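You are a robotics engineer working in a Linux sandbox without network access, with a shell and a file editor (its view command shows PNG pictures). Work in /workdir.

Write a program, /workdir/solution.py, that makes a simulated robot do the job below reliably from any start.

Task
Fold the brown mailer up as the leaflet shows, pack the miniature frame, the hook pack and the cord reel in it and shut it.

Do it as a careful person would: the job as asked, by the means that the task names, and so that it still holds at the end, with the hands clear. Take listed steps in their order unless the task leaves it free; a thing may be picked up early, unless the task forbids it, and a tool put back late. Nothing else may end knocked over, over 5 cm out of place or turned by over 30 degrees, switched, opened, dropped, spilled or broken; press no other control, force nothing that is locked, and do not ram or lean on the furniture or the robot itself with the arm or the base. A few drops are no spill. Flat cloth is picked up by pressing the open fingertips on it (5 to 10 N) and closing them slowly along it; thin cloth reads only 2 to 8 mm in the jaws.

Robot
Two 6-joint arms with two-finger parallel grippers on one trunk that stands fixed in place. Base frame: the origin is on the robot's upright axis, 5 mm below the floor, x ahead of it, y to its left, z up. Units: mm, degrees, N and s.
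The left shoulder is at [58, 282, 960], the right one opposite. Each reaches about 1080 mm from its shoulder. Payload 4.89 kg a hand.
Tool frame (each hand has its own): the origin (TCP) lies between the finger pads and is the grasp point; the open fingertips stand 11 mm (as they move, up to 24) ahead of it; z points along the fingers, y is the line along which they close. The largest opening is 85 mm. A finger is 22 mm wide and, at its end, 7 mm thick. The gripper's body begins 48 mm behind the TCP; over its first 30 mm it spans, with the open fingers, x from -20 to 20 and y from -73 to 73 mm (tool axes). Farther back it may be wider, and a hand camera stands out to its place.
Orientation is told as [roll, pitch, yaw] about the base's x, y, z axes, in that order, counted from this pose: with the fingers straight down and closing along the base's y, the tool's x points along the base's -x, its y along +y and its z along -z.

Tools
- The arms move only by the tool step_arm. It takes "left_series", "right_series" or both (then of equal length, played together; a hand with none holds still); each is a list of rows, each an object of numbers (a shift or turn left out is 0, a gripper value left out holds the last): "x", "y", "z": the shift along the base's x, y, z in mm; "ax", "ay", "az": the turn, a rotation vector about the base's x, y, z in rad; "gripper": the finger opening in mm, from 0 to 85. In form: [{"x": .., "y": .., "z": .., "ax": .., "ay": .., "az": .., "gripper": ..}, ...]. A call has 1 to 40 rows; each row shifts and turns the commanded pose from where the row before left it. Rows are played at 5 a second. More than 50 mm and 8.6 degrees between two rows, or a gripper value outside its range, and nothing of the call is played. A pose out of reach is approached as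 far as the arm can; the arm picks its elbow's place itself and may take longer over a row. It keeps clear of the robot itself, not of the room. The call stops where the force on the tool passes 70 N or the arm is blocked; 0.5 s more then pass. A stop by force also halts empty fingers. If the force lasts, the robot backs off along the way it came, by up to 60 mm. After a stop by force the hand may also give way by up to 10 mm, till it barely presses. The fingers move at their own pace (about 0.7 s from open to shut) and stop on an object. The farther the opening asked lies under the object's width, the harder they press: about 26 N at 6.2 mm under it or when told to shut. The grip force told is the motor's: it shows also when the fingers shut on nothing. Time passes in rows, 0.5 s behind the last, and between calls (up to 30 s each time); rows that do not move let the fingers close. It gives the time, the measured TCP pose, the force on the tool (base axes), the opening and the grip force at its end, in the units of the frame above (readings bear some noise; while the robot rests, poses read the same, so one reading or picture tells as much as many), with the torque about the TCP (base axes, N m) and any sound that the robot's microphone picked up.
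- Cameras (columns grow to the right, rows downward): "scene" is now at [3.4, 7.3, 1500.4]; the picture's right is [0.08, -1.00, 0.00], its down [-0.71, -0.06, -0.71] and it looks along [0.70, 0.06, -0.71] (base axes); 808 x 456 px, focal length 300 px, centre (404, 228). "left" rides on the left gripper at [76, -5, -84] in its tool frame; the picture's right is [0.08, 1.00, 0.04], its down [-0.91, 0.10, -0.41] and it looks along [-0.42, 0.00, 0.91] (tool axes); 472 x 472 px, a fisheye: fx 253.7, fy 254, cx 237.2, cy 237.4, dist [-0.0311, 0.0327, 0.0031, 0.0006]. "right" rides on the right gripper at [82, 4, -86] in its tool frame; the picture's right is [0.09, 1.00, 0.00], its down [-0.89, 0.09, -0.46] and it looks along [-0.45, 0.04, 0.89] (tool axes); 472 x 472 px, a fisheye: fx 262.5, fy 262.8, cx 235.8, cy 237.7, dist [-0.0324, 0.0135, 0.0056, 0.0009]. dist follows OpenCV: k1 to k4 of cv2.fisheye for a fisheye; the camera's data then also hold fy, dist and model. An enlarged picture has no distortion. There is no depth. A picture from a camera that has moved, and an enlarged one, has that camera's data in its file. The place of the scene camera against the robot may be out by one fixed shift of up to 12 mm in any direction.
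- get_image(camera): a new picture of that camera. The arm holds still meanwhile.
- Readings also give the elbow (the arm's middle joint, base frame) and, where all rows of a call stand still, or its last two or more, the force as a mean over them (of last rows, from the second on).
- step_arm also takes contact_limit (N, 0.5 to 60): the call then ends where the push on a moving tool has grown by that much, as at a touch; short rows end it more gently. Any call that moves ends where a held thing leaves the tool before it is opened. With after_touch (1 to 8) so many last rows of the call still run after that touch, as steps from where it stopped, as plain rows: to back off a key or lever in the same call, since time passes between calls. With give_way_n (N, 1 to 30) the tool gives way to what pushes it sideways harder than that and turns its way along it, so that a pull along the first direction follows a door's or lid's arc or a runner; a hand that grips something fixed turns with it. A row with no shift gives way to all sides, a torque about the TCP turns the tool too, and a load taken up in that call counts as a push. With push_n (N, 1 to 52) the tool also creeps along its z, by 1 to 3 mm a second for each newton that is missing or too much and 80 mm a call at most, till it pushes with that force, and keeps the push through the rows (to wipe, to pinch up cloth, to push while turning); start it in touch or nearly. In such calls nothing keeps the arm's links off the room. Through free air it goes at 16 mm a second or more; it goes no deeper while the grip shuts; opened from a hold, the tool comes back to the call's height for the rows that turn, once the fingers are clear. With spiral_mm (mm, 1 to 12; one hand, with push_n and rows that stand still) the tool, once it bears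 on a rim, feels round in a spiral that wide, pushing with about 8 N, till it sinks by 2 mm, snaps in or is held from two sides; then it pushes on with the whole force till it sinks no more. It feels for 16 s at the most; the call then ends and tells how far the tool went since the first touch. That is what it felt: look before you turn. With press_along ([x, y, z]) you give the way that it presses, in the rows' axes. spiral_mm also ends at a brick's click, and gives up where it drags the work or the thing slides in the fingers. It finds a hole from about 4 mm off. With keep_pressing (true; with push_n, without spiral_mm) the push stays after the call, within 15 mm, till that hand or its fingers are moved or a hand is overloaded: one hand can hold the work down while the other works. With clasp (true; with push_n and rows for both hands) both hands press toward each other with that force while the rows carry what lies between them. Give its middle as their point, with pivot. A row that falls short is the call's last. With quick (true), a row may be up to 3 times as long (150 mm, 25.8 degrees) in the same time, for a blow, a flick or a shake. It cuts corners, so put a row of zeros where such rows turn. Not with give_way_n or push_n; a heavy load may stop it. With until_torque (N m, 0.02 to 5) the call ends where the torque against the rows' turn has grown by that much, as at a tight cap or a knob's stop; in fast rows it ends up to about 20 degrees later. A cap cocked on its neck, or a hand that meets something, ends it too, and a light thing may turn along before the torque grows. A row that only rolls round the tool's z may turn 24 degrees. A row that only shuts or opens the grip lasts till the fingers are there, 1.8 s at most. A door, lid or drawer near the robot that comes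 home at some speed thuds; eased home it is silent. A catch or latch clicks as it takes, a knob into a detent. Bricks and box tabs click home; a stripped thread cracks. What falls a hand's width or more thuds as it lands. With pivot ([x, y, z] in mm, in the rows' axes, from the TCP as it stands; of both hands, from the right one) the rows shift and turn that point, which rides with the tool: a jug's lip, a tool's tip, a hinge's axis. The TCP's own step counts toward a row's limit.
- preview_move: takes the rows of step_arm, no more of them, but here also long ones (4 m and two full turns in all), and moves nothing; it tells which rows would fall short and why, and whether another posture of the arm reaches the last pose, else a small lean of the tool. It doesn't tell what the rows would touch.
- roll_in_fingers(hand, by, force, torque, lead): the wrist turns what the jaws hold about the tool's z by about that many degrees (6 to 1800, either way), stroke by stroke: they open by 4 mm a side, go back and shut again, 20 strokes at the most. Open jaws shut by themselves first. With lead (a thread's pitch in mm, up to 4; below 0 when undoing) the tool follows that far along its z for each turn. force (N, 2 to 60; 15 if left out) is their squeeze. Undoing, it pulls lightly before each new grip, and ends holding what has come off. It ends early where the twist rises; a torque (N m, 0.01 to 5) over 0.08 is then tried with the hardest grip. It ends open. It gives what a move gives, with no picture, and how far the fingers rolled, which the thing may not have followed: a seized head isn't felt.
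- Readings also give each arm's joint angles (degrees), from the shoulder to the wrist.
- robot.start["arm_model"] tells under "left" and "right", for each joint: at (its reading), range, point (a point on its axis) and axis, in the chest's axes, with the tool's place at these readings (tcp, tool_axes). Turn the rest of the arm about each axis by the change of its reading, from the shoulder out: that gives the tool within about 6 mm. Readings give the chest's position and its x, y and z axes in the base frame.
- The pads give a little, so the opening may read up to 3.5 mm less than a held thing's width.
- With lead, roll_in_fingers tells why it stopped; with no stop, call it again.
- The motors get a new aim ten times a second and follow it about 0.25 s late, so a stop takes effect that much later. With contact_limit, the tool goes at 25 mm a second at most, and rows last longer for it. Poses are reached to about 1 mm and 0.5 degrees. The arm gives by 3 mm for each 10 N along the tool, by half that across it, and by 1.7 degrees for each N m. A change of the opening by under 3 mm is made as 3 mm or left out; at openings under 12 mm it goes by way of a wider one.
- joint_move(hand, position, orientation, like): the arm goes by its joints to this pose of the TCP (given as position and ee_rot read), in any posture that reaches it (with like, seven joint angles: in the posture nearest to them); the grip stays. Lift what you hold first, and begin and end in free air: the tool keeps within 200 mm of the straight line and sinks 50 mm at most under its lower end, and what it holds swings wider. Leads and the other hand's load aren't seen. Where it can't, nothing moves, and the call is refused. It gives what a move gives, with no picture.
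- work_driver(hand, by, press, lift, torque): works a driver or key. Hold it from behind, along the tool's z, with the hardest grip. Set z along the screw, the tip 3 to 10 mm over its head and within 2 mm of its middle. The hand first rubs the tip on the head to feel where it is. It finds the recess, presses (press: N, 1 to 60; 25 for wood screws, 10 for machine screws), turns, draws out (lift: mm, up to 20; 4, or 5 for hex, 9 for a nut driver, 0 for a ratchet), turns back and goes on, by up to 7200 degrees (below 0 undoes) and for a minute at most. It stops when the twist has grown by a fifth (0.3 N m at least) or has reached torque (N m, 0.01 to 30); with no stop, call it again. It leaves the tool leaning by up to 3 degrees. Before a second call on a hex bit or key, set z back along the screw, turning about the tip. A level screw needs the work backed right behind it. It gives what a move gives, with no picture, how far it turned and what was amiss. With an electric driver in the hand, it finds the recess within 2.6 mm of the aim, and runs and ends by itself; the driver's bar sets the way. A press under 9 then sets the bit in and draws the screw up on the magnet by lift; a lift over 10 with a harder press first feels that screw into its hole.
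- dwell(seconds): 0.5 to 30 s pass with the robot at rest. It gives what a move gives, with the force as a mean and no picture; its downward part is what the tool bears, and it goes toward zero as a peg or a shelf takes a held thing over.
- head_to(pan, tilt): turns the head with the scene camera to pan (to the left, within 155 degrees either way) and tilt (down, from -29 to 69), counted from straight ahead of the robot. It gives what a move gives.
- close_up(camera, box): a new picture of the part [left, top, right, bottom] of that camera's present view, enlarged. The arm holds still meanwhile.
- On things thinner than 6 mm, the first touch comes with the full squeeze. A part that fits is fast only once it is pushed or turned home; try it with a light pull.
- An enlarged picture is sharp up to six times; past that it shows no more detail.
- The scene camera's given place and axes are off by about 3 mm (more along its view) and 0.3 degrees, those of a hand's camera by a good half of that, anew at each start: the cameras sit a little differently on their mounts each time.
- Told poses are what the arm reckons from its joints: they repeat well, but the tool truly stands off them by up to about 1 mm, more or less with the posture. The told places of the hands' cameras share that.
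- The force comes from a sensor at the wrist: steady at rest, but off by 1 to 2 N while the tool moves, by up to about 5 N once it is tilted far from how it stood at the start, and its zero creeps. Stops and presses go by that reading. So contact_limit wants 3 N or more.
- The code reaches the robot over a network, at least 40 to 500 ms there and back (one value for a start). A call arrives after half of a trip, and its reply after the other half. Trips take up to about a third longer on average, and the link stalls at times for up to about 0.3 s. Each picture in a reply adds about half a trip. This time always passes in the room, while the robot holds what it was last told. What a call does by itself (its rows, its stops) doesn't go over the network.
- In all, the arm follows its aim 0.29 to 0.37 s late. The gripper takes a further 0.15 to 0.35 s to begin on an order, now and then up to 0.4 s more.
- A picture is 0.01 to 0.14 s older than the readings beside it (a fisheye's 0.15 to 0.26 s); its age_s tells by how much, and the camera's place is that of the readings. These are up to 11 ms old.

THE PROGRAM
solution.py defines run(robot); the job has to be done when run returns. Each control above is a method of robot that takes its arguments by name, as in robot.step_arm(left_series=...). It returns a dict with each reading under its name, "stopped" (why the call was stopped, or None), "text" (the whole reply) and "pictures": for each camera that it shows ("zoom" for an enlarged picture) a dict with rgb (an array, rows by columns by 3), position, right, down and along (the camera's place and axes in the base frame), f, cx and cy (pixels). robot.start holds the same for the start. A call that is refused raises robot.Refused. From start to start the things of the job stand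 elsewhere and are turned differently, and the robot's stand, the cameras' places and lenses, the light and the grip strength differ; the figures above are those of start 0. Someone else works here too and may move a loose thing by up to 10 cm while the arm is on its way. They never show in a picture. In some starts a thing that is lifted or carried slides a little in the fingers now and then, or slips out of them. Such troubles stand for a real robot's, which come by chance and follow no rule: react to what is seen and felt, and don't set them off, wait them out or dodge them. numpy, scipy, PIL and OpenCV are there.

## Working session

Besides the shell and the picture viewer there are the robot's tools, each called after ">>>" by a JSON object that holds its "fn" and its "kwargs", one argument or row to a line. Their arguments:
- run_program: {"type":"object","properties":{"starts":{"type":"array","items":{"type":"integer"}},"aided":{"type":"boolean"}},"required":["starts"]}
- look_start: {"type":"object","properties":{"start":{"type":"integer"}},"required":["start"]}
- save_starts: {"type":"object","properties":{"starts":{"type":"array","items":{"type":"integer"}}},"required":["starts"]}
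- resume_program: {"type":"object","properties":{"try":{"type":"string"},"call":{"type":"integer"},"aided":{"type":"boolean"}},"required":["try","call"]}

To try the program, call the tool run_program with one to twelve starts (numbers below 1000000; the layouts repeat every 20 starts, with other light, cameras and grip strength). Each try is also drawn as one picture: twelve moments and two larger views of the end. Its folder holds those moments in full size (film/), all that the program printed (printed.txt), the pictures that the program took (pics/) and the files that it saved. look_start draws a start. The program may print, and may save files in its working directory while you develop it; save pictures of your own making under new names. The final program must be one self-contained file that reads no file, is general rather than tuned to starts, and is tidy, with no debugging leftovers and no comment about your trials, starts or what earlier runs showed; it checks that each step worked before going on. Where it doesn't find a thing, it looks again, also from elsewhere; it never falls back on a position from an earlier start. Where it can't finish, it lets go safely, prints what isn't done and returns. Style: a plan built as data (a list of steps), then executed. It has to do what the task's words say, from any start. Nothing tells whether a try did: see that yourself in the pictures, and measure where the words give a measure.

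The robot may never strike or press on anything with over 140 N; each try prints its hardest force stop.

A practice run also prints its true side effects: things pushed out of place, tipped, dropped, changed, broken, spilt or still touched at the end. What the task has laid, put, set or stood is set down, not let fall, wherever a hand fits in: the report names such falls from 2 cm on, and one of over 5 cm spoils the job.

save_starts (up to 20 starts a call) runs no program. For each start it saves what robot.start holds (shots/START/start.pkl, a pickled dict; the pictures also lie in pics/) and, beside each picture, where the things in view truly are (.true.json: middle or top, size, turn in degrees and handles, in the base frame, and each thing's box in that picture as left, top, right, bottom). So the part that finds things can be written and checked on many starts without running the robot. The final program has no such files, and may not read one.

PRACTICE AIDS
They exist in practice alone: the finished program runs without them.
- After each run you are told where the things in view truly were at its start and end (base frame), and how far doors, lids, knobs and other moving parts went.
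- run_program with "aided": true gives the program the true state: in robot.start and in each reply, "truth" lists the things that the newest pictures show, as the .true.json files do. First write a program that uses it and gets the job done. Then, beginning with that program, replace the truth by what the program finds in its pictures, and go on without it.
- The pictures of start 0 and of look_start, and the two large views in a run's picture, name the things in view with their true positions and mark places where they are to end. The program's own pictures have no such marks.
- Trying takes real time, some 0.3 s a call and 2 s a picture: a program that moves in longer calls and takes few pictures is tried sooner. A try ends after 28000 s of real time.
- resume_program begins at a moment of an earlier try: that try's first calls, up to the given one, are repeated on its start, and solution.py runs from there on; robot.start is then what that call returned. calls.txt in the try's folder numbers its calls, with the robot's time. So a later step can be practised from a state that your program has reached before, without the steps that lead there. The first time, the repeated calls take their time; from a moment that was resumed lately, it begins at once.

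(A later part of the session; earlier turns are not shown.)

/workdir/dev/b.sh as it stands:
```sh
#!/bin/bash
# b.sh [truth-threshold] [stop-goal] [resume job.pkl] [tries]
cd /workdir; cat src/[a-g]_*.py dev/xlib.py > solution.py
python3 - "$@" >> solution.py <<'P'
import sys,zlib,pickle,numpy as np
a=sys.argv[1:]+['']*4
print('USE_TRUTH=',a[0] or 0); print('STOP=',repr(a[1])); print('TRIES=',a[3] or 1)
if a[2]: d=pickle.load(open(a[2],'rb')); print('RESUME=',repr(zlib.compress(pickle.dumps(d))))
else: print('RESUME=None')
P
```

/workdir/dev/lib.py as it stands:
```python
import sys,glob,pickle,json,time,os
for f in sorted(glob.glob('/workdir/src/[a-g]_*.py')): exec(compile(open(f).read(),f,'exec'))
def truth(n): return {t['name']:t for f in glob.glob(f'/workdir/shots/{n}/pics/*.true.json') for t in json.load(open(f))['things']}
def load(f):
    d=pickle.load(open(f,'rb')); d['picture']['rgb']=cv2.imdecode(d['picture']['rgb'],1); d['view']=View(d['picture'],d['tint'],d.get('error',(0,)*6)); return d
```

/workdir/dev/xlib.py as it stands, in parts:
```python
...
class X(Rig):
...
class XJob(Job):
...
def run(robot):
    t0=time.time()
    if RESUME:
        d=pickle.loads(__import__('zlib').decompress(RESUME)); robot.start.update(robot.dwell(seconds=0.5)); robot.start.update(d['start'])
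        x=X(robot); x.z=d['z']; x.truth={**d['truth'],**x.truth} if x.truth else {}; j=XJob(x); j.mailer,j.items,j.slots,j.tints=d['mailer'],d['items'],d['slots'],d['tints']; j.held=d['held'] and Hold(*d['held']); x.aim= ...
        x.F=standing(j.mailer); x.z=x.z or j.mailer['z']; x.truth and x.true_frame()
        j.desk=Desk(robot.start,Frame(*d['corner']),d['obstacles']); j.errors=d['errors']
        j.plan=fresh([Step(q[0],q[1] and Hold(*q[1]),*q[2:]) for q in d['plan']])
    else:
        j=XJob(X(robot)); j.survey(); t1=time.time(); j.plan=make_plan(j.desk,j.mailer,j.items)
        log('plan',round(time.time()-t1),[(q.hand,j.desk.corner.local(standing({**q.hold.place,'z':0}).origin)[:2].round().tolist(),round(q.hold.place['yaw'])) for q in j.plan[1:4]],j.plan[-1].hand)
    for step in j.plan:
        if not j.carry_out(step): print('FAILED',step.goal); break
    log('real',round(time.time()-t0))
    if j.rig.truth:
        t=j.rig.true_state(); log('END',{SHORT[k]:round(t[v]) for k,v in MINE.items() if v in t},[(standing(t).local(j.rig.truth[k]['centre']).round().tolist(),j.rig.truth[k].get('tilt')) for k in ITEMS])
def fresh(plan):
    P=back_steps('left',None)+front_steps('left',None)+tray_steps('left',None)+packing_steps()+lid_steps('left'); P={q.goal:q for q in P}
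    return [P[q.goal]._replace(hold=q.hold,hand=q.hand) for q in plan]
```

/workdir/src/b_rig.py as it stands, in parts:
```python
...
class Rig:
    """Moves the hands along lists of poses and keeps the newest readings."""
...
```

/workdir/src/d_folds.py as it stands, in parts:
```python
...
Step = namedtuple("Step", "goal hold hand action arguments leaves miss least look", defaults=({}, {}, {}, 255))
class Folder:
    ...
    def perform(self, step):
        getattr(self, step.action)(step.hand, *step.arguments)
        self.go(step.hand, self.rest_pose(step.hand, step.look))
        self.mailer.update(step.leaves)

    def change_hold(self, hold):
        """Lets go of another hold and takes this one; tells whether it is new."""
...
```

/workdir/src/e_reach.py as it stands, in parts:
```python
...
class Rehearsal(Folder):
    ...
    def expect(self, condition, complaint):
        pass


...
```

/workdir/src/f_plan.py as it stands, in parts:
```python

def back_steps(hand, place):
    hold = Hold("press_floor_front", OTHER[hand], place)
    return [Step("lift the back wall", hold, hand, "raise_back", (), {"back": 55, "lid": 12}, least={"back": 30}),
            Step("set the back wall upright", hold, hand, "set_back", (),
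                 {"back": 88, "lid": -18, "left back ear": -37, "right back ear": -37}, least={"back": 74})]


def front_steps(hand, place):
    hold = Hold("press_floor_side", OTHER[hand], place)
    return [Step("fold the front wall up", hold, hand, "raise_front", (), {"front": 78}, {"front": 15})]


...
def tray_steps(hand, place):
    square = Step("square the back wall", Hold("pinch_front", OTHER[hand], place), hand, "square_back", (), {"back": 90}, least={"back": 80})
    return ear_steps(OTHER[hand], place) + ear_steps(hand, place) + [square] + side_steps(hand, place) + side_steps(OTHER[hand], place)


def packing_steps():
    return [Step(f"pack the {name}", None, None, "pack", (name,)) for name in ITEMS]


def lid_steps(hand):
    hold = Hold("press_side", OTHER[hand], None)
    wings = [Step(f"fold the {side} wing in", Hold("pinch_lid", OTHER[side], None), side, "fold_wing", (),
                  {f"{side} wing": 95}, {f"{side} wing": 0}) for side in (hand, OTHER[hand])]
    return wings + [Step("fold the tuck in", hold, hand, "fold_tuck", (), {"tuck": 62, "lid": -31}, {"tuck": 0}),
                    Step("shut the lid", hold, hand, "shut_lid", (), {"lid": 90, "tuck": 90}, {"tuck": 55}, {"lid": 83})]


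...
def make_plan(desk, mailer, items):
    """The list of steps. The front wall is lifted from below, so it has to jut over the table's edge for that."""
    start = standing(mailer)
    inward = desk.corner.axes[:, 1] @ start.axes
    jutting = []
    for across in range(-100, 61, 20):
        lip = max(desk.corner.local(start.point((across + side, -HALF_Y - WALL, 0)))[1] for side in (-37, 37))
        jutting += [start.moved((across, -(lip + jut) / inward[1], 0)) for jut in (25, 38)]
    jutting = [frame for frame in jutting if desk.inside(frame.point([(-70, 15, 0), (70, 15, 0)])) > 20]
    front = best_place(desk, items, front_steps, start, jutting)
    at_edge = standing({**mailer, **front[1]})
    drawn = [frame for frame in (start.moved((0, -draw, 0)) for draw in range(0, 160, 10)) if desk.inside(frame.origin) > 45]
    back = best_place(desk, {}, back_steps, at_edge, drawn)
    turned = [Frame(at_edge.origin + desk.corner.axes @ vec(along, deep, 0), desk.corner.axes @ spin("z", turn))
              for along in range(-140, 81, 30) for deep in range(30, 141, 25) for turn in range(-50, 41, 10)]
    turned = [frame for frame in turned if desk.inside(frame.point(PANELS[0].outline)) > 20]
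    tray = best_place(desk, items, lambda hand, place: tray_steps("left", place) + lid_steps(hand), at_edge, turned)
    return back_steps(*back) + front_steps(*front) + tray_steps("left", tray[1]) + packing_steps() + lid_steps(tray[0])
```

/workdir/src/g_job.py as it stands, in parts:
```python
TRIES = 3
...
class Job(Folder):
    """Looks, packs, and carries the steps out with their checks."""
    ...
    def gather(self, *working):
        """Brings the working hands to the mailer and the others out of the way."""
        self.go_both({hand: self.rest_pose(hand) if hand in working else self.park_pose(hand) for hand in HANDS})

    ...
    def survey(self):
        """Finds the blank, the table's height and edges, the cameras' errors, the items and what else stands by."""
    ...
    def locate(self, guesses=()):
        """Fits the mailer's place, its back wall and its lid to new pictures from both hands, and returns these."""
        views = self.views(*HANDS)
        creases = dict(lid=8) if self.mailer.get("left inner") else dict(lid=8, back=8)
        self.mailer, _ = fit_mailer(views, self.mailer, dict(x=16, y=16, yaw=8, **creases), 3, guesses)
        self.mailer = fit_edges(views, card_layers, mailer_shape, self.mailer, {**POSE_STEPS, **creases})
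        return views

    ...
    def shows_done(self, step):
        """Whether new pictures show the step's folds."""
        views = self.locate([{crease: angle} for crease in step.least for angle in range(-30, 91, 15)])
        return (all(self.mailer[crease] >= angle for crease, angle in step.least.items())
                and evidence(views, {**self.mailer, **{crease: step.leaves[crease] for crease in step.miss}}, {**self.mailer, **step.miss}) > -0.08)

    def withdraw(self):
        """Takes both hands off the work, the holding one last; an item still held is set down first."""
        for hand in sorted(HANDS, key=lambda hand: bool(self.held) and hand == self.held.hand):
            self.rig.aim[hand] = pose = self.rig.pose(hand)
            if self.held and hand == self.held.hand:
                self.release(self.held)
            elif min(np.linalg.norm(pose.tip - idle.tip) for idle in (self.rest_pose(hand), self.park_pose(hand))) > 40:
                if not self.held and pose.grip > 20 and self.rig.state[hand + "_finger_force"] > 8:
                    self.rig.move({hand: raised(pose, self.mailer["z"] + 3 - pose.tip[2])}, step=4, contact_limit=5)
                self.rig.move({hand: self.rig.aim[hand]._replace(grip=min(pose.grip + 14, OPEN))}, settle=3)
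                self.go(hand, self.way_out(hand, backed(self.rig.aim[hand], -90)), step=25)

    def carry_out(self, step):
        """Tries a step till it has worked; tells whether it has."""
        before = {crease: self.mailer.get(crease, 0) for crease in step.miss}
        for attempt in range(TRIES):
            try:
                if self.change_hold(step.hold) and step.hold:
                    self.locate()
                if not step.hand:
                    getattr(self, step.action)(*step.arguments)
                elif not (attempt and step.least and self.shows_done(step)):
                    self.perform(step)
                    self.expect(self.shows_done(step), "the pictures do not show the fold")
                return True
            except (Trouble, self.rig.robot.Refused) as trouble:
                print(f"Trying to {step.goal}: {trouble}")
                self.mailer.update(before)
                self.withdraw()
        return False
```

```bash
cd /workdir && cat src/c_sight.py
```

```text
# The blank, in its own frame: x to its right, y toward the lid, z up from the table.
CARD = 3.0
HALF_X, HALF_Y = 88.2, 56.4
EAR_X, WING_X = 85.0, 77.0
WALL, LID, TUCK = 53.1, 109.5, 49.0
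WALL_TOP, INNER = 6.8, 52.0

# A panel lies toward +y of its crease, which is its x axis; the crease has a place and a turn on the parent.
Panel = namedtuple("Panel", "name parent place turn mirror outline")


def even(*half):
    return list(half) + [(-x, y) for x, y in reversed(half)]


def finely(outline, spacing=7.0):
    """An outline as points in the plane z = 0, about that far apart."""
    corners = np.c_[outline, np.zeros(len(outline))]
    return np.vstack([np.linspace(start, end, 1 + int(np.linalg.norm(end - start) / spacing), endpoint=False)
                      for start, end in zip(corners, np.roll(corners, -1, 0))])


def blank():
    wall = even((86.5, 0), (86.5, WALL))
    ear = [(-3, 0), (-3, 54), (-37, 54), (-51.5, 29), (-51.5, 0)]
    wing = [(-2.5, 0), (-4.5, 13), (-12.5, 23), (-25.5, 33), (-48.5, 45), (-88.5, 45), (-102.5, 0)]
    panels = [Panel("floor", None, (0, 0), 0, 1, even((HALF_X, -HALF_Y), (HALF_X, HALF_Y))),
              Panel("front", "floor", (0, -HALF_Y), 180, -1, wall),
              Panel("back", "floor", (0, HALF_Y), 0, 1, wall),
              Panel("lid", "back", (0, WALL), 0, 1, even((78.5, 0), (78.5, LID))),
              Panel("tuck", "lid", (0, LID), 0, 1, even((73, 0), (73, 30), (67, 43), (54, TUCK)))]
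    for side, sign in (("left", -1), ("right", 1)):
        panels += [Panel(side + " front ear", "front", (sign * EAR_X, 0), -90 * sign, sign, ear),
                   Panel(side + " back ear", "back", (sign * EAR_X, 0), -90 * sign, sign, ear),
                   Panel(side + " wing", "lid", (sign * WING_X, 0), -90 * sign, sign, wing),
                   Panel(side + " outer", "floor", (sign * HALF_X, 0), -90 * sign, sign, even((59, 0), (59, WALL))),
                   Panel(side + " top", side + " outer", (0, WALL), 0, 1, even((54, 0), (54, WALL_TOP))),
                   Panel(side + " inner", side + " top", (0, WALL_TOP), 0, 1, even((54, 0), (54, INNER + 1)))]
    return [panel._replace(outline=finely(panel.outline)) for panel in panels]


PANELS = blank()


def slab(frame, outline, heights):
    """The outline at several heights: together they cover the solid in a picture."""
    return [frame.point(outline + (0, 0, height)) for height in heights]


def standing(state):
    return Frame((state["x"], state["y"], state["z"]), spin("z", state["yaw"]))


def place_of(frame):
    return dict(x=frame.origin[0], y=frame.origin[1], yaw=np.degrees(np.arctan2(frame.axes[1, 0], frame.axes[0, 0])))


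def mailer_shape(state):
    """The mailer's faces for a state: its place, and the angles of the creases that are bent."""
    frames, faces = {None: standing(state).moved((0, 0, CARD / 2))}, []
    for panel in PANELS:
        crease = frames[panel.parent].moved((*panel.place, 0), panel.turn).side(panel.mirror)
        frames[panel.name] = Frame(crease.origin, crease.axes @ spin("x", state.get(panel.name, 0)))
        faces += slab(frames[panel.name], panel.outline, (-CARD / 2, CARD / 2))
    return faces


def climb(score, state, steps, halvings):
    """Changes the named values by their steps, then by ever smaller ones, as long as the score rises."""
    best = score(state)
    for scale in 0.5 ** np.arange(halvings + 1):
        for _ in range(12):
            before = best
            for name, step in steps.items():
                for change in (step * scale, -step * scale):
                    trial = {**state, name: state.get(name, 0) + change}
                    value = score(trial)
                    if value > best:
                        state, best = trial, value
                        break
            if best == before:
                break
    return state


def tint_of(rgb):
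    """Log ratios red to green and green to blue: they stay the same in light and shade."""
    logs = np.log(cv2.GaussianBlur(rgb.astype(np.float32), (0, 0), 1.0) + 2)
    return logs[..., :2] - logs[..., 1:]


def table_tint(rgb):
    """The tint of the green table top, against which a camera's other colours are judged."""
    tint = cv2.blur(tint_of(rgb), (7, 7))[rgb.max(2) > 60]
    tint = tint[(tint[:, 1] < 0.35) & (tint[:, 1] > -0.15) & (tint[:, 0] < 0.06)]
    greenness = tint[:, 1] - tint[:, 0]
    typical = np.median(tint[greenness > np.percentile(greenness, 96)], 0)
    for _ in range(5):
        typical = np.median(tint[np.linalg.norm(tint - typical, axis=1) < 0.07], 0)
    return typical


def ramp(values, zero, one):
    return np.clip((values - zero) / (one - zero), 0, 1)


def sample(layer, pixels):
    return cv2.remap(layer.astype(np.float32), pixels.astype(np.float32), None, cv2.INTER_LINEAR)


class View:
    """A picture with its camera, and how much each pixel looks like card or like the table."""

    def __init__(self, picture, green, error=(0,) * 6):
        self.picture, self.rgb = picture, np.asarray(picture["rgb"])
        self.correct(error)
        self.red, self.yellow = np.moveaxis(tint_of(self.rgb) - green, 2, 0)
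        self.bright = cv2.GaussianBlur(self.rgb.max(2).astype(np.float32), (0, 0), 1.0)
        self.lit = ramp(self.bright, 18, 36)
        self.card = self.lit * ramp(self.red + self.yellow, 0.2, 0.32) * ramp(self.yellow, 0.65, 0.5) * ramp(self.yellow, 0, 0.06)
        self.table = (self.lit * ramp(self.red - self.yellow / 2, 0.12, 0.07) * ramp(abs(self.yellow), 0.2, 0.12)
                      * ramp(self.red, -0.25, -0.15) * (1 - self.card))
        self.blue = self.lit * ramp(self.yellow, -0.2, -0.36)

    def correct(self, error):
        """Shifts the camera along its own axes (mm) and turns it about them (degrees)."""
        told = np.column_stack([self.picture[name] for name in ("right", "down", "along")])
        self.position = self.picture["position"] + told @ error[:3]
        self.axes = told @ cv2.Rodrigues(np.radians(vec(*error[3:])))[0]

    def pixels(self, points):
        picture = self.picture
        x, y, z = ((points - self.position) @ self.axes).T
        if picture.get("model") == "fisheye":
            radius = np.maximum(np.hypot(x, y), 1e-6)
            angle = np.minimum(np.arctan2(radius, z), 1.6)
            scale = angle * np.polyval([*picture["dist"][::-1], 1], angle ** 2) / radius
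        else:
            scale = 1 / np.maximum(z, 1)
        return np.c_[picture["f"] * x * scale + picture["cx"], picture.get("fy", picture["f"]) * y * scale + picture["cy"]]

    def pixel_size(self, points):
        return np.linalg.norm(points - self.position, axis=-1) / self.picture["f"]

    def cover(self, faces):
        """The mask of the pixels that these faces cover."""
        mask = np.zeros(self.rgb.shape[:2], np.uint8)
        corners = np.round(self.pixels(np.vstack(faces)) * 16).astype(np.int32)
        for face in np.split(corners, np.cumsum([len(face) for face in faces])[:-1]):
            cv2.fillPoly(mask, [face], 1, shift=4)
        return mask

    def from_above(self, layer, grid):
        """A layer of the picture at a grid of points in the room."""
        return sample(layer, self.pixels(grid.reshape(-1, 3)).reshape(*grid.shape[:2], 2))

    def edges(self, faces, inside, outside, reach):
        """The faces' points that lie on their outline, its normals there, and where the picture shows the edge."""
        points = np.vstack(faces)
        at = self.pixels(points)
        along = self.pixels(points + np.vstack([np.roll(face, -1, 0) - np.roll(face, 1, 0) for face in faces]) / 50) - at
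        normal = along[:, ::-1] * (1, -1) / np.linalg.norm(along, axis=1, keepdims=True).clip(1e-9)
        covered = sample(self.cover(faces), at[:, None] + vec(-5, -1.7, 1.7, 5)[:, None] * normal[:, None])
        outward = covered @ (1, 1, -1, -1)
        normal *= np.sign(outward)[:, None]
        offsets = np.arange(-reach - 3, reach + 4)
        lines = at[:, None] + offsets[:, None] * normal[:, None]
        colours = sample(self.rgb, lines)
        likeness = sample(inside, lines)[:, :-6] * sample(outside, lines)[:, 6:]
        best = (likeness * np.linalg.norm(colours[:, 4:-2] - colours[:, 2:-4], axis=2)).argmax(1)
        across = colours[np.arange(len(at))[:, None], best[:, None] + np.arange(7)]
        contrast = across[:, 0] - across[:, 6]
        shares = ((across - across[:, 6:]) * contrast[:, None]).sum(2) / (contrast ** 2).sum(1, keepdims=True).clip(1)
        found = at + (offsets[best] + shares.clip(0, 1).sum(1) - 0.5)[:, None] * normal
        seen = np.flatnonzero((abs(outward) > 1.7) & (likeness[np.arange(len(at)), best] > 0.4))
        return seen, normal[seen], found[seen]


def grid_on(frame, xs, ys):
    x, y = np.meshgrid(xs, ys)
    return frame.point(np.stack([x, y, 0 * x], -1))


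def fit_mailer(views, state, steps, halvings, guesses=()):
    """The state whose outline holds the most card and the least table, and the share of card within it."""
    layers = [(view.card - view.table - 0.25 * view.lit * (1 - view.card - view.table)).astype(np.float32) for view in views]

    def score(trial):
        faces = mailer_shape(trial)
        return sum(float((layer * view.cover(faces)).sum()) for view, layer in zip(views, layers))
    state = climb(score, max(({**state, **guess} for guess in ({}, *guesses)), key=score), steps, halvings)
    masks = [view.cover(mailer_shape(state)) for view in views]
    card = sum((view.card * mask).sum() for view, mask in zip(views, masks))
    table = sum((view.table * mask).sum() for view, mask in zip(views, masks))
    return state, card / max(card + table, 0.25 * sum(mask.sum() for mask in masks), 1)


def evidence(views, state, other):
    """From -1 to 1, how much the pictures speak for one state where its outline differs from the other's."""
    differences = [view.cover(mailer_shape(state)).astype(int) - view.cover(mailer_shape(other)) for view in views]
    favour = sum(((view.card - view.table) * difference).sum() for view, difference in zip(views, differences))
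    return favour / max(sum(abs(difference).sum() for difference in differences), 1500)


def fit_edges(views, layers, shape, state, spreads):
    """Changes the named values, each by about its spread at most, till the shape's outline lies on the edges seen."""
    def changed(changes):
        return {**state, **{name: state.get(name, 0) + change * spread for (name, spread), change in zip(spreads.items(), changes)}}

    def misfit(changes):
        points = np.vstack(shape(changed(changes)))
        gaps = np.concatenate([((view.pixels(points[seen]) - found) * normal).sum(1) * view.pixel_size(points[seen])
                               for view, (seen, normal, found) in zip(views, marks)])
        return np.r_[gaps / np.sqrt(1 + (gaps / leeway) ** 2) / 2.5, changes]
    changes = np.zeros(len(spreads))
    for reach, leeway in ((10, 6.0), (6, 3.0), (4, 2.0)):
        faces = shape(changed(changes))
        marks = [view.edges(faces, *layers(view), reach) for view in views]
        changes = least_squares(misfit, changes, max_nfev=8).x
    shape(changed(changes))
    return changed(changes)


def card_layers(view):
    return view.card, np.maximum(view.table, ramp(view.bright, 50, 65) * ramp(view.yellow, -0.03, -0.1))


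def fit_cameras(views, state):
    """The blank's state, and how each camera sits off its told place, from {camera: views} of it."""
    def errors(trial):
        return {camera: [trial.get((camera, index), 0) for index in range(6)] for camera in views}

    def shape(trial):
        for camera, error in errors(trial).items():
            for view in views[camera]:
                view.correct(error)
        return mailer_shape(trial)
    spreads = {(camera, index): spread for camera in views
               for index, spread in enumerate([1.8] * 3 + [0.2] * 3 if camera in HANDS else [8] * 3 + [0.3] * 3)}
    fitted = fit_edges(sum(views.values(), []), card_layers, shape, state, {"x": 10, "y": 10, "yaw": 3, **spreads})
    return {name: fitted[name] for name in state}, errors(fitted)


def find_blank(view, height):
    """Searches the room in front of the robot for the flat blank."""
    cell, half = 6.0, 50
    grid = grid_on(Frame((0, 0, height), np.eye(3)), np.arange(-50, 1300, cell), np.arange(-850, 850, cell))
    layer = view.from_above(2 * view.card - view.lit, grid)
    matches = []
    for yaw in range(-180, 180, 5):
        shape = np.zeros((2 * half + 1, 2 * half + 1), np.float32)
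        for face in mailer_shape(dict(x=half * cell, y=half * cell, z=0, yaw=yaw)):
            cv2.fillPoly(shape, [np.round(face[:, :2] / cell).astype(np.int32)], 1)
        pattern = 2 * shape - cv2.dilate(shape, np.ones((13, 13)))
        _, value, _, (column, row) = cv2.minMaxLoc(cv2.matchTemplate(layer, pattern, cv2.TM_CCORR))
        matches.append((value, *grid[row + half, column + half], yaw))
    state = dict(zip(("x", "y", "z", "yaw"), max(matches)[1:]))
    return fit_mailer([view], state, dict(x=8, y=8, yaw=3), 3)


def find_corner(view, mailer):
    """The frame at the table's corner nearest the mailer's front left: x along the front edge, y into the top."""
    cell, half = 2.0, 250
    marks = cell * np.arange(half, -half - 1, -1)
    bare = 1 - cv2.dilate(view.cover(mailer_shape(mailer)), np.ones((5, 5)))
    layers = view.from_above(np.dstack([bare * view.table, bare * (1 - view.table)]), grid_on(standing(mailer), marks, marks))
    corners = []
    for turn in np.arange(-45, 45, 0.5):
        turned = cv2.warpAffine(layers, cv2.getRotationMatrix2D((half, half), turn, 1), layers.shape[:2])
        edges = sum((np.roll(turned[..., 0], 2, axis) * np.roll(turned[..., 1], -2, axis)).cumsum(1 - axis) for axis in (0, 1))
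        _, value, _, (column, row) = cv2.minMaxLoc(edges[half:, half:])
        corners.append((value, turn, -cell * column, -cell * row))
    _, turn, x, y = max(corners)
    return standing(mailer).moved(turn=turn).moved((x, y, 0))


def sheet(*corners):
    """A four-sided face in space, as points along its edges."""
    corners = vec(*corners)
    return np.linspace(corners, np.roll(corners, -1, 0), 40, endpoint=False, axis=1).reshape(-1, 3)


def leaflet_shape(state):
    """The leaflet's wedge, from the middle of its foot."""
    return [standing(state).point(sheet((-210, 0, 0), (210, 0, 0), (210, deep, high), (-210, deep, high)))
            for deep, high in ((135, 265), (190, 265), (190, 170), (190, 80), (190, 0))]


def case_shape(state):
    """The white box frame that stands by, and the bars of its open glass door."""
    body = [sheet((-118, -134, high), (118, -134, high), (118, 134, high), (-118, 134, high)) for high in (0, 18, 36, 54)]
    bars = [sheet((x, y, 54), (x + 22, y, 54), (x + 22, y + 69, 312), (x, y + 69, 312)) for x in (-118, 96) for y in (134, 148)]
    return [standing(state).point(face * state["size"]) for face in body + bars]


def find_obstacles(view, corner):
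    """The faces of the leaflet, the wall behind it and the box frame."""
    top = view.cover([corner.point(sheet((10, 10, 0), (1100, 10, 0), (1100, 590, 0), (10, 590, 0)))])
    layer = top * (1 - 2 * view.table - 1.5 * view.card)

    def fit(shape, guesses, steps):
        def score(trial):
            return (layer * view.cover(shape(trial))).sum() if abs(trial["size"] - 1) < 0.09 else -np.inf
        return max((climb(score, {**place_of(guess), "z": corner.origin[2], "size": 1}, steps, 2) for guess in guesses), key=score)
    leaflet = fit(leaflet_shape, [corner.moved((250, 450, 0))], dict(x=20, y=20))
    grid = grid_on(corner, np.arange(150, 1000, 10.0), np.arange(20, 420, 10.0))
    lining = cv2.blur(view.from_above(view.blue, grid), (17, 17), borderType=cv2.BORDER_CONSTANT)
    middle = Frame(grid.reshape(-1, 3)[lining.argmax()], corner.axes)
    case = fit(case_shape, [middle.moved(turn=turn) for turn in range(-60, 61, 30)], dict(x=16, y=16, yaw=8, size=0.04))
    door = standing(case).point(sheet((-118, 141, 54), (118, 141, 54), (118, 210, 312), (-118, 210, 312)) * case["size"])
    wall = standing(leaflet).point(sheet((-600, 190, 0), (800, 190, 0), (800, 190, 700), (-600, 190, 700)))
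    return leaflet_shape(leaflet) + case_shape(case) + [door, wall]


# The things to pack: rough length, width and height, and whether they are round.
Kind = namedtuple("Kind", "length width height round")
ITEMS = {"miniature frame": Kind(74, 54, 17, False), "hook pack": Kind(48, 34, 17, False), "cord reel": Kind(40, 40, 18, True)}


def item_outline(name, state, margin=0.0):
    if ITEMS[name].round:
        return (state["width"] / 2 + margin) * np.array([(cos(angle), sin(angle), 0) for angle in range(0, 360, 8)])
    return finely(even((1, -1), (1, 1)), 0.13) * (state["length"] / 2 + margin, state["width"] / 2 + margin, 0)


def item_shape(name, state, margin=0.0):
    return slab(standing(state), item_outline(name, state, margin), np.linspace(0, ITEMS[name].height, 5))


def spot_item(view, name, grid):
    """The place in a grid that looks most like the item's top with table round it, and how much it does."""
    kind, cell, half = ITEMS[name], np.linalg.norm(grid[0, 1] - grid[0, 0]), 24
    yellow, blue = view.lit * ramp(view.yellow, 0.45, 0.7), view.blue
    other = view.lit * np.clip(1 - view.table - view.card - yellow, 0, 1)
    rim, middle = {"miniature frame": (other - blue, 1 - view.card - yellow), "hook pack": (yellow, yellow),
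                   "cord reel": (1.5 * blue, other - blue / 2)}[name]
    layers = [view.from_above(layer, grid + (0, 0, kind.height)) for layer in (middle, rim, view.table + view.card / 2)]
    matches = []
    for yaw in [0] if kind.round else range(0, 180, 10):
        masks = np.zeros((4, 2 * half + 1, 2 * half + 1), np.float32)
        for mask, margin in zip(masks, (-7, -1, 5, 14)):
            outline = item_outline(name, kind._asdict(), margin) @ spin("z", yaw)[:2].T
            cv2.fillPoly(mask, [np.round(16 * (outline / cell + half)).astype(np.int32)], 1, shift=4)
        zones = masks[0], masks[1] - masks[0], masks[3] - masks[2]
        shares = [cv2.matchTemplate(layer, zone / zone.sum(), cv2.TM_CCORR).clip(0, 1) for layer, zone in zip(layers, zones)]
        _, value, _, (column, row) = cv2.minMaxLoc(shares[0] * shares[1] ** 2 * shares[2])
        matches.append((value, *grid[row + half, column + half], yaw))
    value, *place = max(matches)
    return dict(zip(("x", "y", "z", "yaw"), place), length=kind.length, width=kind.width), value


def fit_item(view, name, state, steps):
    """The state whose outline holds the most that is neither table nor card."""
    layer = (view.lit - 2 * view.table - 2 * view.card).astype(np.float32)
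    kind = ITEMS[name]

    def score(trial):
        if abs(trial["length"] / kind.length - 1) > 0.16 or abs(trial["width"] / kind.width - 1) > 0.16:
            return -np.inf
        return float((layer * view.cover(item_shape(name, trial))).sum())
    return climb(score, state, steps, 3)
```

```bash
cd /workdir && cat src/e_reach.py; cat dev/l.sh; cat dev/v.py; ls runs | tail -12
```

```text
def off_line(points, start, end):
    along = end - start
    share = np.clip(((points - start) * along).sum(-1) / (along * along).sum(-1), 0, 1)
    return np.linalg.norm(points - start - share[:, None] * along, axis=-1)


class Arm:
    """An arm in its elbow-up posture, to judge poses before they are tried."""
    UPPER, FORE, OFFSET, HAND = 425.0, 392.0, 134.0, 242.0

    def __init__(self, start, hand):
        self.base = vec(*start["chest position"]) + start["arm_model"][hand]["point"][0]
        self.side = np.sign(self.base[1])

    def heading(self, wrists):
        x, y, _ = (wrists - self.base).T
        return np.degrees(np.arctan2(y, x) + self.side * np.arcsin(self.OFFSET / np.maximum(np.hypot(x, y), self.OFFSET)))

    def bearing(self, pose):
        """The camera's bearing, counted so that it does not jump within the wrist's range."""
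        heading = self.heading(tcp_of(pose) - self.HAND * pose.axes[:, 2])
        return heading + (np.degrees(np.arctan2(pose.axes[1, 0], pose.axes[0, 0])) - heading) % 360

    def turning(self, start, goal):
        """Poses up to the goal that turn the wrist the way round in which it meets no end stop."""
        first, last = self.bearing(start), self.bearing(goal)
        return [Pose(start.tip + share * (goal.tip - start.tip), tool_axes(first + share * (last - first)), goal.grip)
                for share in (0.25, 0.5, 0.75) if abs(last - first) > 120] + [goal]

    def room(self, tcp, axes):
        """The least margins to the arm's limits in mm, and balls (place, radius) that hold the arm and, last, the hand."""
        x, y, z = axes.transpose(2, 0, 1)
        up, wrist = vec(0, 0, 1), tcp - self.HAND * z
        heading = self.heading(wrist)
        ahead = np.c_[cos(heading), sin(heading), 0 * heading]
        inward = self.side * np.cross(ahead, up)
        link = self.side * np.cross(inward, z)
        bend = np.linalg.norm(link, axis=1).clip(1e-6, 1)
        link /= bend[:, None]
        knuckle = wrist - 100 * link
        end = knuckle - 127 * inward
        out, high = ((end - self.base) * ahead).sum(1), end[:, 2] - self.base[2]
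        span = np.hypot(out, high)
        rise = np.arctan2(high, out) + np.arccos(np.clip((self.UPPER ** 2 + span ** 2 - self.FORE ** 2) / (2 * self.UPPER * span), -1, 1))
        shoulder = self.base + 138 * inward
        elbow = shoulder + self.UPPER * (np.cos(rise)[:, None] * ahead + np.sin(rise)[:, None] * up)
        balls = [(shoulder + share * (elbow - shoulder), 62) for share in (0.4, 0.6, 0.8, 1)]
        balls += [(end + share * (elbow - 131 * inward - end), 48) for share in (0.8, 0.6, 0.4, 0.2, 0)]
        balls += [((end + knuckle) / 2, 45), (knuckle, 48), (wrist, 48), (tcp - 170 * z, 45)]
        balls += [(tcp - 100 * z, 45), (tcp - 100 * z + 84 * x, 28), (tcp - 85 * z - 38 * x, 20)]
        balls += [(tcp - 45 * z + side * y, 20) for side in (-50, 50)]
        balls = np.stack([np.c_[place, np.full(len(tcp), radius)] for place, radius in balls], 1)
        bench = np.hypot(np.maximum(balls[..., 0] - 170, 0), np.maximum(balls[..., 2] - 797, 0)) - balls[..., 3]
        margins = (self.UPPER + self.FORE - 7 - span, span - 125, bench - 15,
                   3 * (172 - np.degrees(np.arccos(np.clip(-(x * link).sum(1), -1, 1)))), 3 * (np.degrees(np.arcsin(bend)) - 15),
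                   off_line(knuckle - 10 * link, shoulder, elbow) - 130,
                   off_line(knuckle - 10 * link, shoulder + 20 * inward, shoulder - 100 * inward) - 140,
                   off_line(end, self.base + 20 * up, self.base - 150 * up) - 145)
        return [margin.min() for margin in margins], balls


def between(start, goal):
    """Poses along a straight move, close enough together to judge it by."""
    turn = Rotation.from_matrix(goal.axes @ start.axes.T).as_rotvec()
    count = 1 + int(max(np.linalg.norm(goal.tip - start.tip) / 50, np.linalg.norm(turn) / 0.25))
    return [Pose(start.tip + share * (goal.tip - start.tip), cv2.Rodrigues(share * turn)[0] @ start.axes, goal.grip)
            for share in np.arange(1, count + 1) / count]


def track(poses):
    return np.array([tcp_of(pose) for pose in poses]), np.array([pose.axes for pose in poses])


def risk(margins):
    """Grows quickly as any of the margins, in mm, shrinks to nothing."""
    return np.exp(-np.maximum(margins, -300) / 15).sum()


class Rehearsal(Folder):
    """Goes through moves in the mailer's own frame without the robot, noting where both hands get to."""

    def __init__(self, steps):
        super().__init__(None)
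        self.rig, self.moments, self.clicks = self, [], 0
        self.aim = {hand: Pose(None, None, OPEN) for hand in HANDS}
        self.aim = {hand: self.rest_pose(hand) for hand in HANDS}
        for step in steps:
            self.change_hold(step.hold)
            self.perform(step)
        self.tracks = {hand: track([moment[hand] for moment in self.moments]) for hand in HANDS}

    def move(self, paths, **options):
        for hand, path in paths.items():
            for goal in [path] if isinstance(path, Pose) else path:
                self.moments += [{**self.aim, hand: pose} for pose in between(self.aim[hand], goal)]
                self.aim[hand] = goal

    def pose(self, hand, grip):
        return self.aim[hand]

    def width(self, hand):
        return OPEN

    def feel(self, hand, direction, force, distance):
        return force

    def expect(self, condition, complaint):
        pass


def filled(faces, rings):
    """Points all over the faces."""
    return np.vstack([face.mean(0) + share * (face - face.mean(0)) for face in faces for share in np.linspace(0, 1, rings)])


class Desk:
    """The table top, the big things that stand on it and the two arms."""
    CELL, BORDER, CELLS = 10.0, vec(400, 400, 0), (150, 115, 75)
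    HAND_BALLS = 5

    def __init__(self, start, corner, obstacles):
        self.arms = {hand: Arm(start, hand) for hand in HANDS}
        self.corner = corner
        free = np.ones(self.CELLS, bool)
        free[self.cells(filled(obstacles, 30))] = False
        self.gaps = self.CELL * distance_transform_edt(free)

    def cells(self, points):
        cells = ((self.corner.local(points) + self.BORDER) / self.CELL).round().astype(int)
        return tuple(np.moveaxis(cells.clip(0, np.subtract(self.CELLS, 1)), -1, 0))

    def gap(self, points):
        return self.gaps[self.cells(points)]

    def inside(self, points):
        """How far the points all lie within the table's edges."""
        return self.corner.local(points)[..., :2].min()

    def margins(self, tracks, mailer=None):
        """The margins that both hands' tracks leave to the arms' limits, each other, the room and a tree of points."""
        margins, arms = [], []
        for hand in HANDS:
            limits, balls = self.arms[hand].room(*tracks[hand])
            margins += limits + [(self.gap(balls[..., :3]) - balls[..., 3]).min() - 10]
            if mailer:
                gaps = mailer.query(balls[..., :3], distance_upper_bound=200)[0] - balls[..., 3]
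                margins.append(2.5 * gaps.min())
            arms.append(balls[:, :-self.HAND_BALLS])
        left, right = arms[0][:, :, None], arms[1][:, None]
        return margins + [(np.linalg.norm((left - right)[..., :3], axis=-1) - (left + right)[..., 3]).min()]
#!/bin/bash
# l.sh N [tail]: summary of the last N runs
cd /workdir; for d in $(ls -d runs/* | tail -${1:-1}); do echo "##### $d"; grep -E "^plan|^==|#|stopped|reach|^END|^real" $d/log.txt | grep -v "as much as was" | sed -E 's/  # (locate )?//; s/ +/ /g; s/\[ /[/' | awk '{printf "%s%s", (/^(==|END|real|plan|\[)/?"\n":" | "), $0}' | cut -c1-260; echo; cat $d/printed.txt | cut -c1-300; done
"""v.py run call_cam ... -> dev/m.png"""
from lib import *
ims=[]
for k in sys.argv[2:]:
    d=load(glob.glob(f'/workdir/runs/{sys.argv[1]}/v{k}*.pkl')[0]); v=d['view']; a=(255*(v.rgb[:,:,::-1]/255.)**.75).astype('u1')
    if os.environ.get('L'): a=np.vstack([a,(np.dstack([v.blue,v.table,v.card])*255).astype('u1')])
    ims.append(cv2.resize(a,None,fx=472/v.rgb.shape[0],fy=472/v.rgb.shape[0],interpolation=cv2.INTER_AREA))
cv2.imwrite('/workdir/dev/m.png',np.hstack(ims))
036_start2
037_start0
037_start10
037_start2
038_start0
039_start10
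039_start12
039_start17
039_start2
039_start4
039_start5
040_start5
```

```bash
cd /workdir && python3 - <<'P'
import re
p='src/g_job.py'; s=open(p).read()
old=s[s.index('    def carry_out(self, step):'):]
new='''    def persist(self, goal, attempt):
        """Calls attempt(tries so far) till it gets through, taking the hands off after each failure; tells whether it did."""
        for tries in range(TRIES):
            try:
                attempt(tries)
                return True
            except (Trouble, self.rig.robot.Refused) as trouble:
                print(f"Trying to {goal}: {trouble}")
            try:
                self.withdraw()
            except (Trouble, self.rig.robot.Refused) as trouble:
                print(f"Taking the hands off: {trouble}")
        return False

    def prepare(self):
        """The plan for what the survey finds; none if it fails."""
        plan = []

        def attempt(tries):
            self.survey()
            plan.extend(make_plan(self.desk, self.mailer, self.items))
        self.persist("survey the table", attempt)
        return plan

    def carry_out(self, step):
        before = {crease: self.mailer.get(crease, 0) for crease in step.miss}

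        def attempt(tries):
            self.mailer.update(before)
            if self.change_hold(step.hold) and step.hold:
                self.locate()
            if not step.hand:
                getattr(self, step.action)(*step.arguments)
            elif not (tries and step.least and self.shows_done(step)):
                self.perform(step)
                self.expect(self.shows_done(step), "the pictures do not show the fold")
        return self.persist(step.goal, attempt)


def run(robot):
    job = Job(Rig(robot))
    plan = job.prepare()
    if not plan:
        print("Not done: the mailer is not folded, packed or shut.")
    for index, step in enumerate(plan):
        if not job.carry_out(step):
            print("Not done: " + ", ".join(left.goal for left in plan[index:]) + ".")
            return
'''
s=s.replace(old,new)
s=s.replace('''    def withdraw(self):''','''    def stand_back(self):
        """Looks at the lid once nothing holds the box, and takes the hands out of the way."""
        self.locate([{"lid": angle} for angle in range(0, 91, 15)])
        self.expect(self.mailer["lid"] > SHUT, "the lid does not stay shut")
        self.gather()

    def withdraw(self):''')
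open(p,'w').write(s)
p='src/f_plan.py'; s=open(p).read()
s=s.replace('''{"tuck": 55}, {"lid": 83})]''','''{"tuck": 55}, {"lid": SHUT})]''')
s=s.replace('''    return back_steps(*back) + front_steps(*front) + tray_steps("left", tray[1]) + packing_steps() + lid_steps(tray[0])''','''    return (back_steps(*back) + front_steps(*front) + tray_steps("left", tray[1]) + packing_steps() + lid_steps(tray[0])
            + [Step("leave the box shut", None, None, "stand_back", ())])''')
s=s.replace('''

def back_steps''','''

SHUT = 83.0


def back_steps''',1)
open(p,'w').write(s)
p='dev/xlib.py'; s=open(p).read()
s=s.replace("j=XJob(X(robot)); j.survey(); t1=time.time(); j.plan=make_plan(j.desk,j.mailer,j.items)","j=XJob(X(robot)); t1=time.time(); j.plan=j.prepare()")
s=s.replace("j.plan[-1].hand)","j.plan[-2].hand)")
s=s.replace("P={q.goal:q for q in P}\n    return [P[q.goal]._replace(hold=q.hold,hand=q.hand) for q in plan]","P={q.goal:q for q in P}\n    return [P.get(q.goal,q)._replace(hold=q.hold,hand=q.hand) for q in plan]")
open(p,'w').write(s)
P
dev/b.sh 0 "" "" 3 && python3 -c "import solution"
```

```text
(no output)
```

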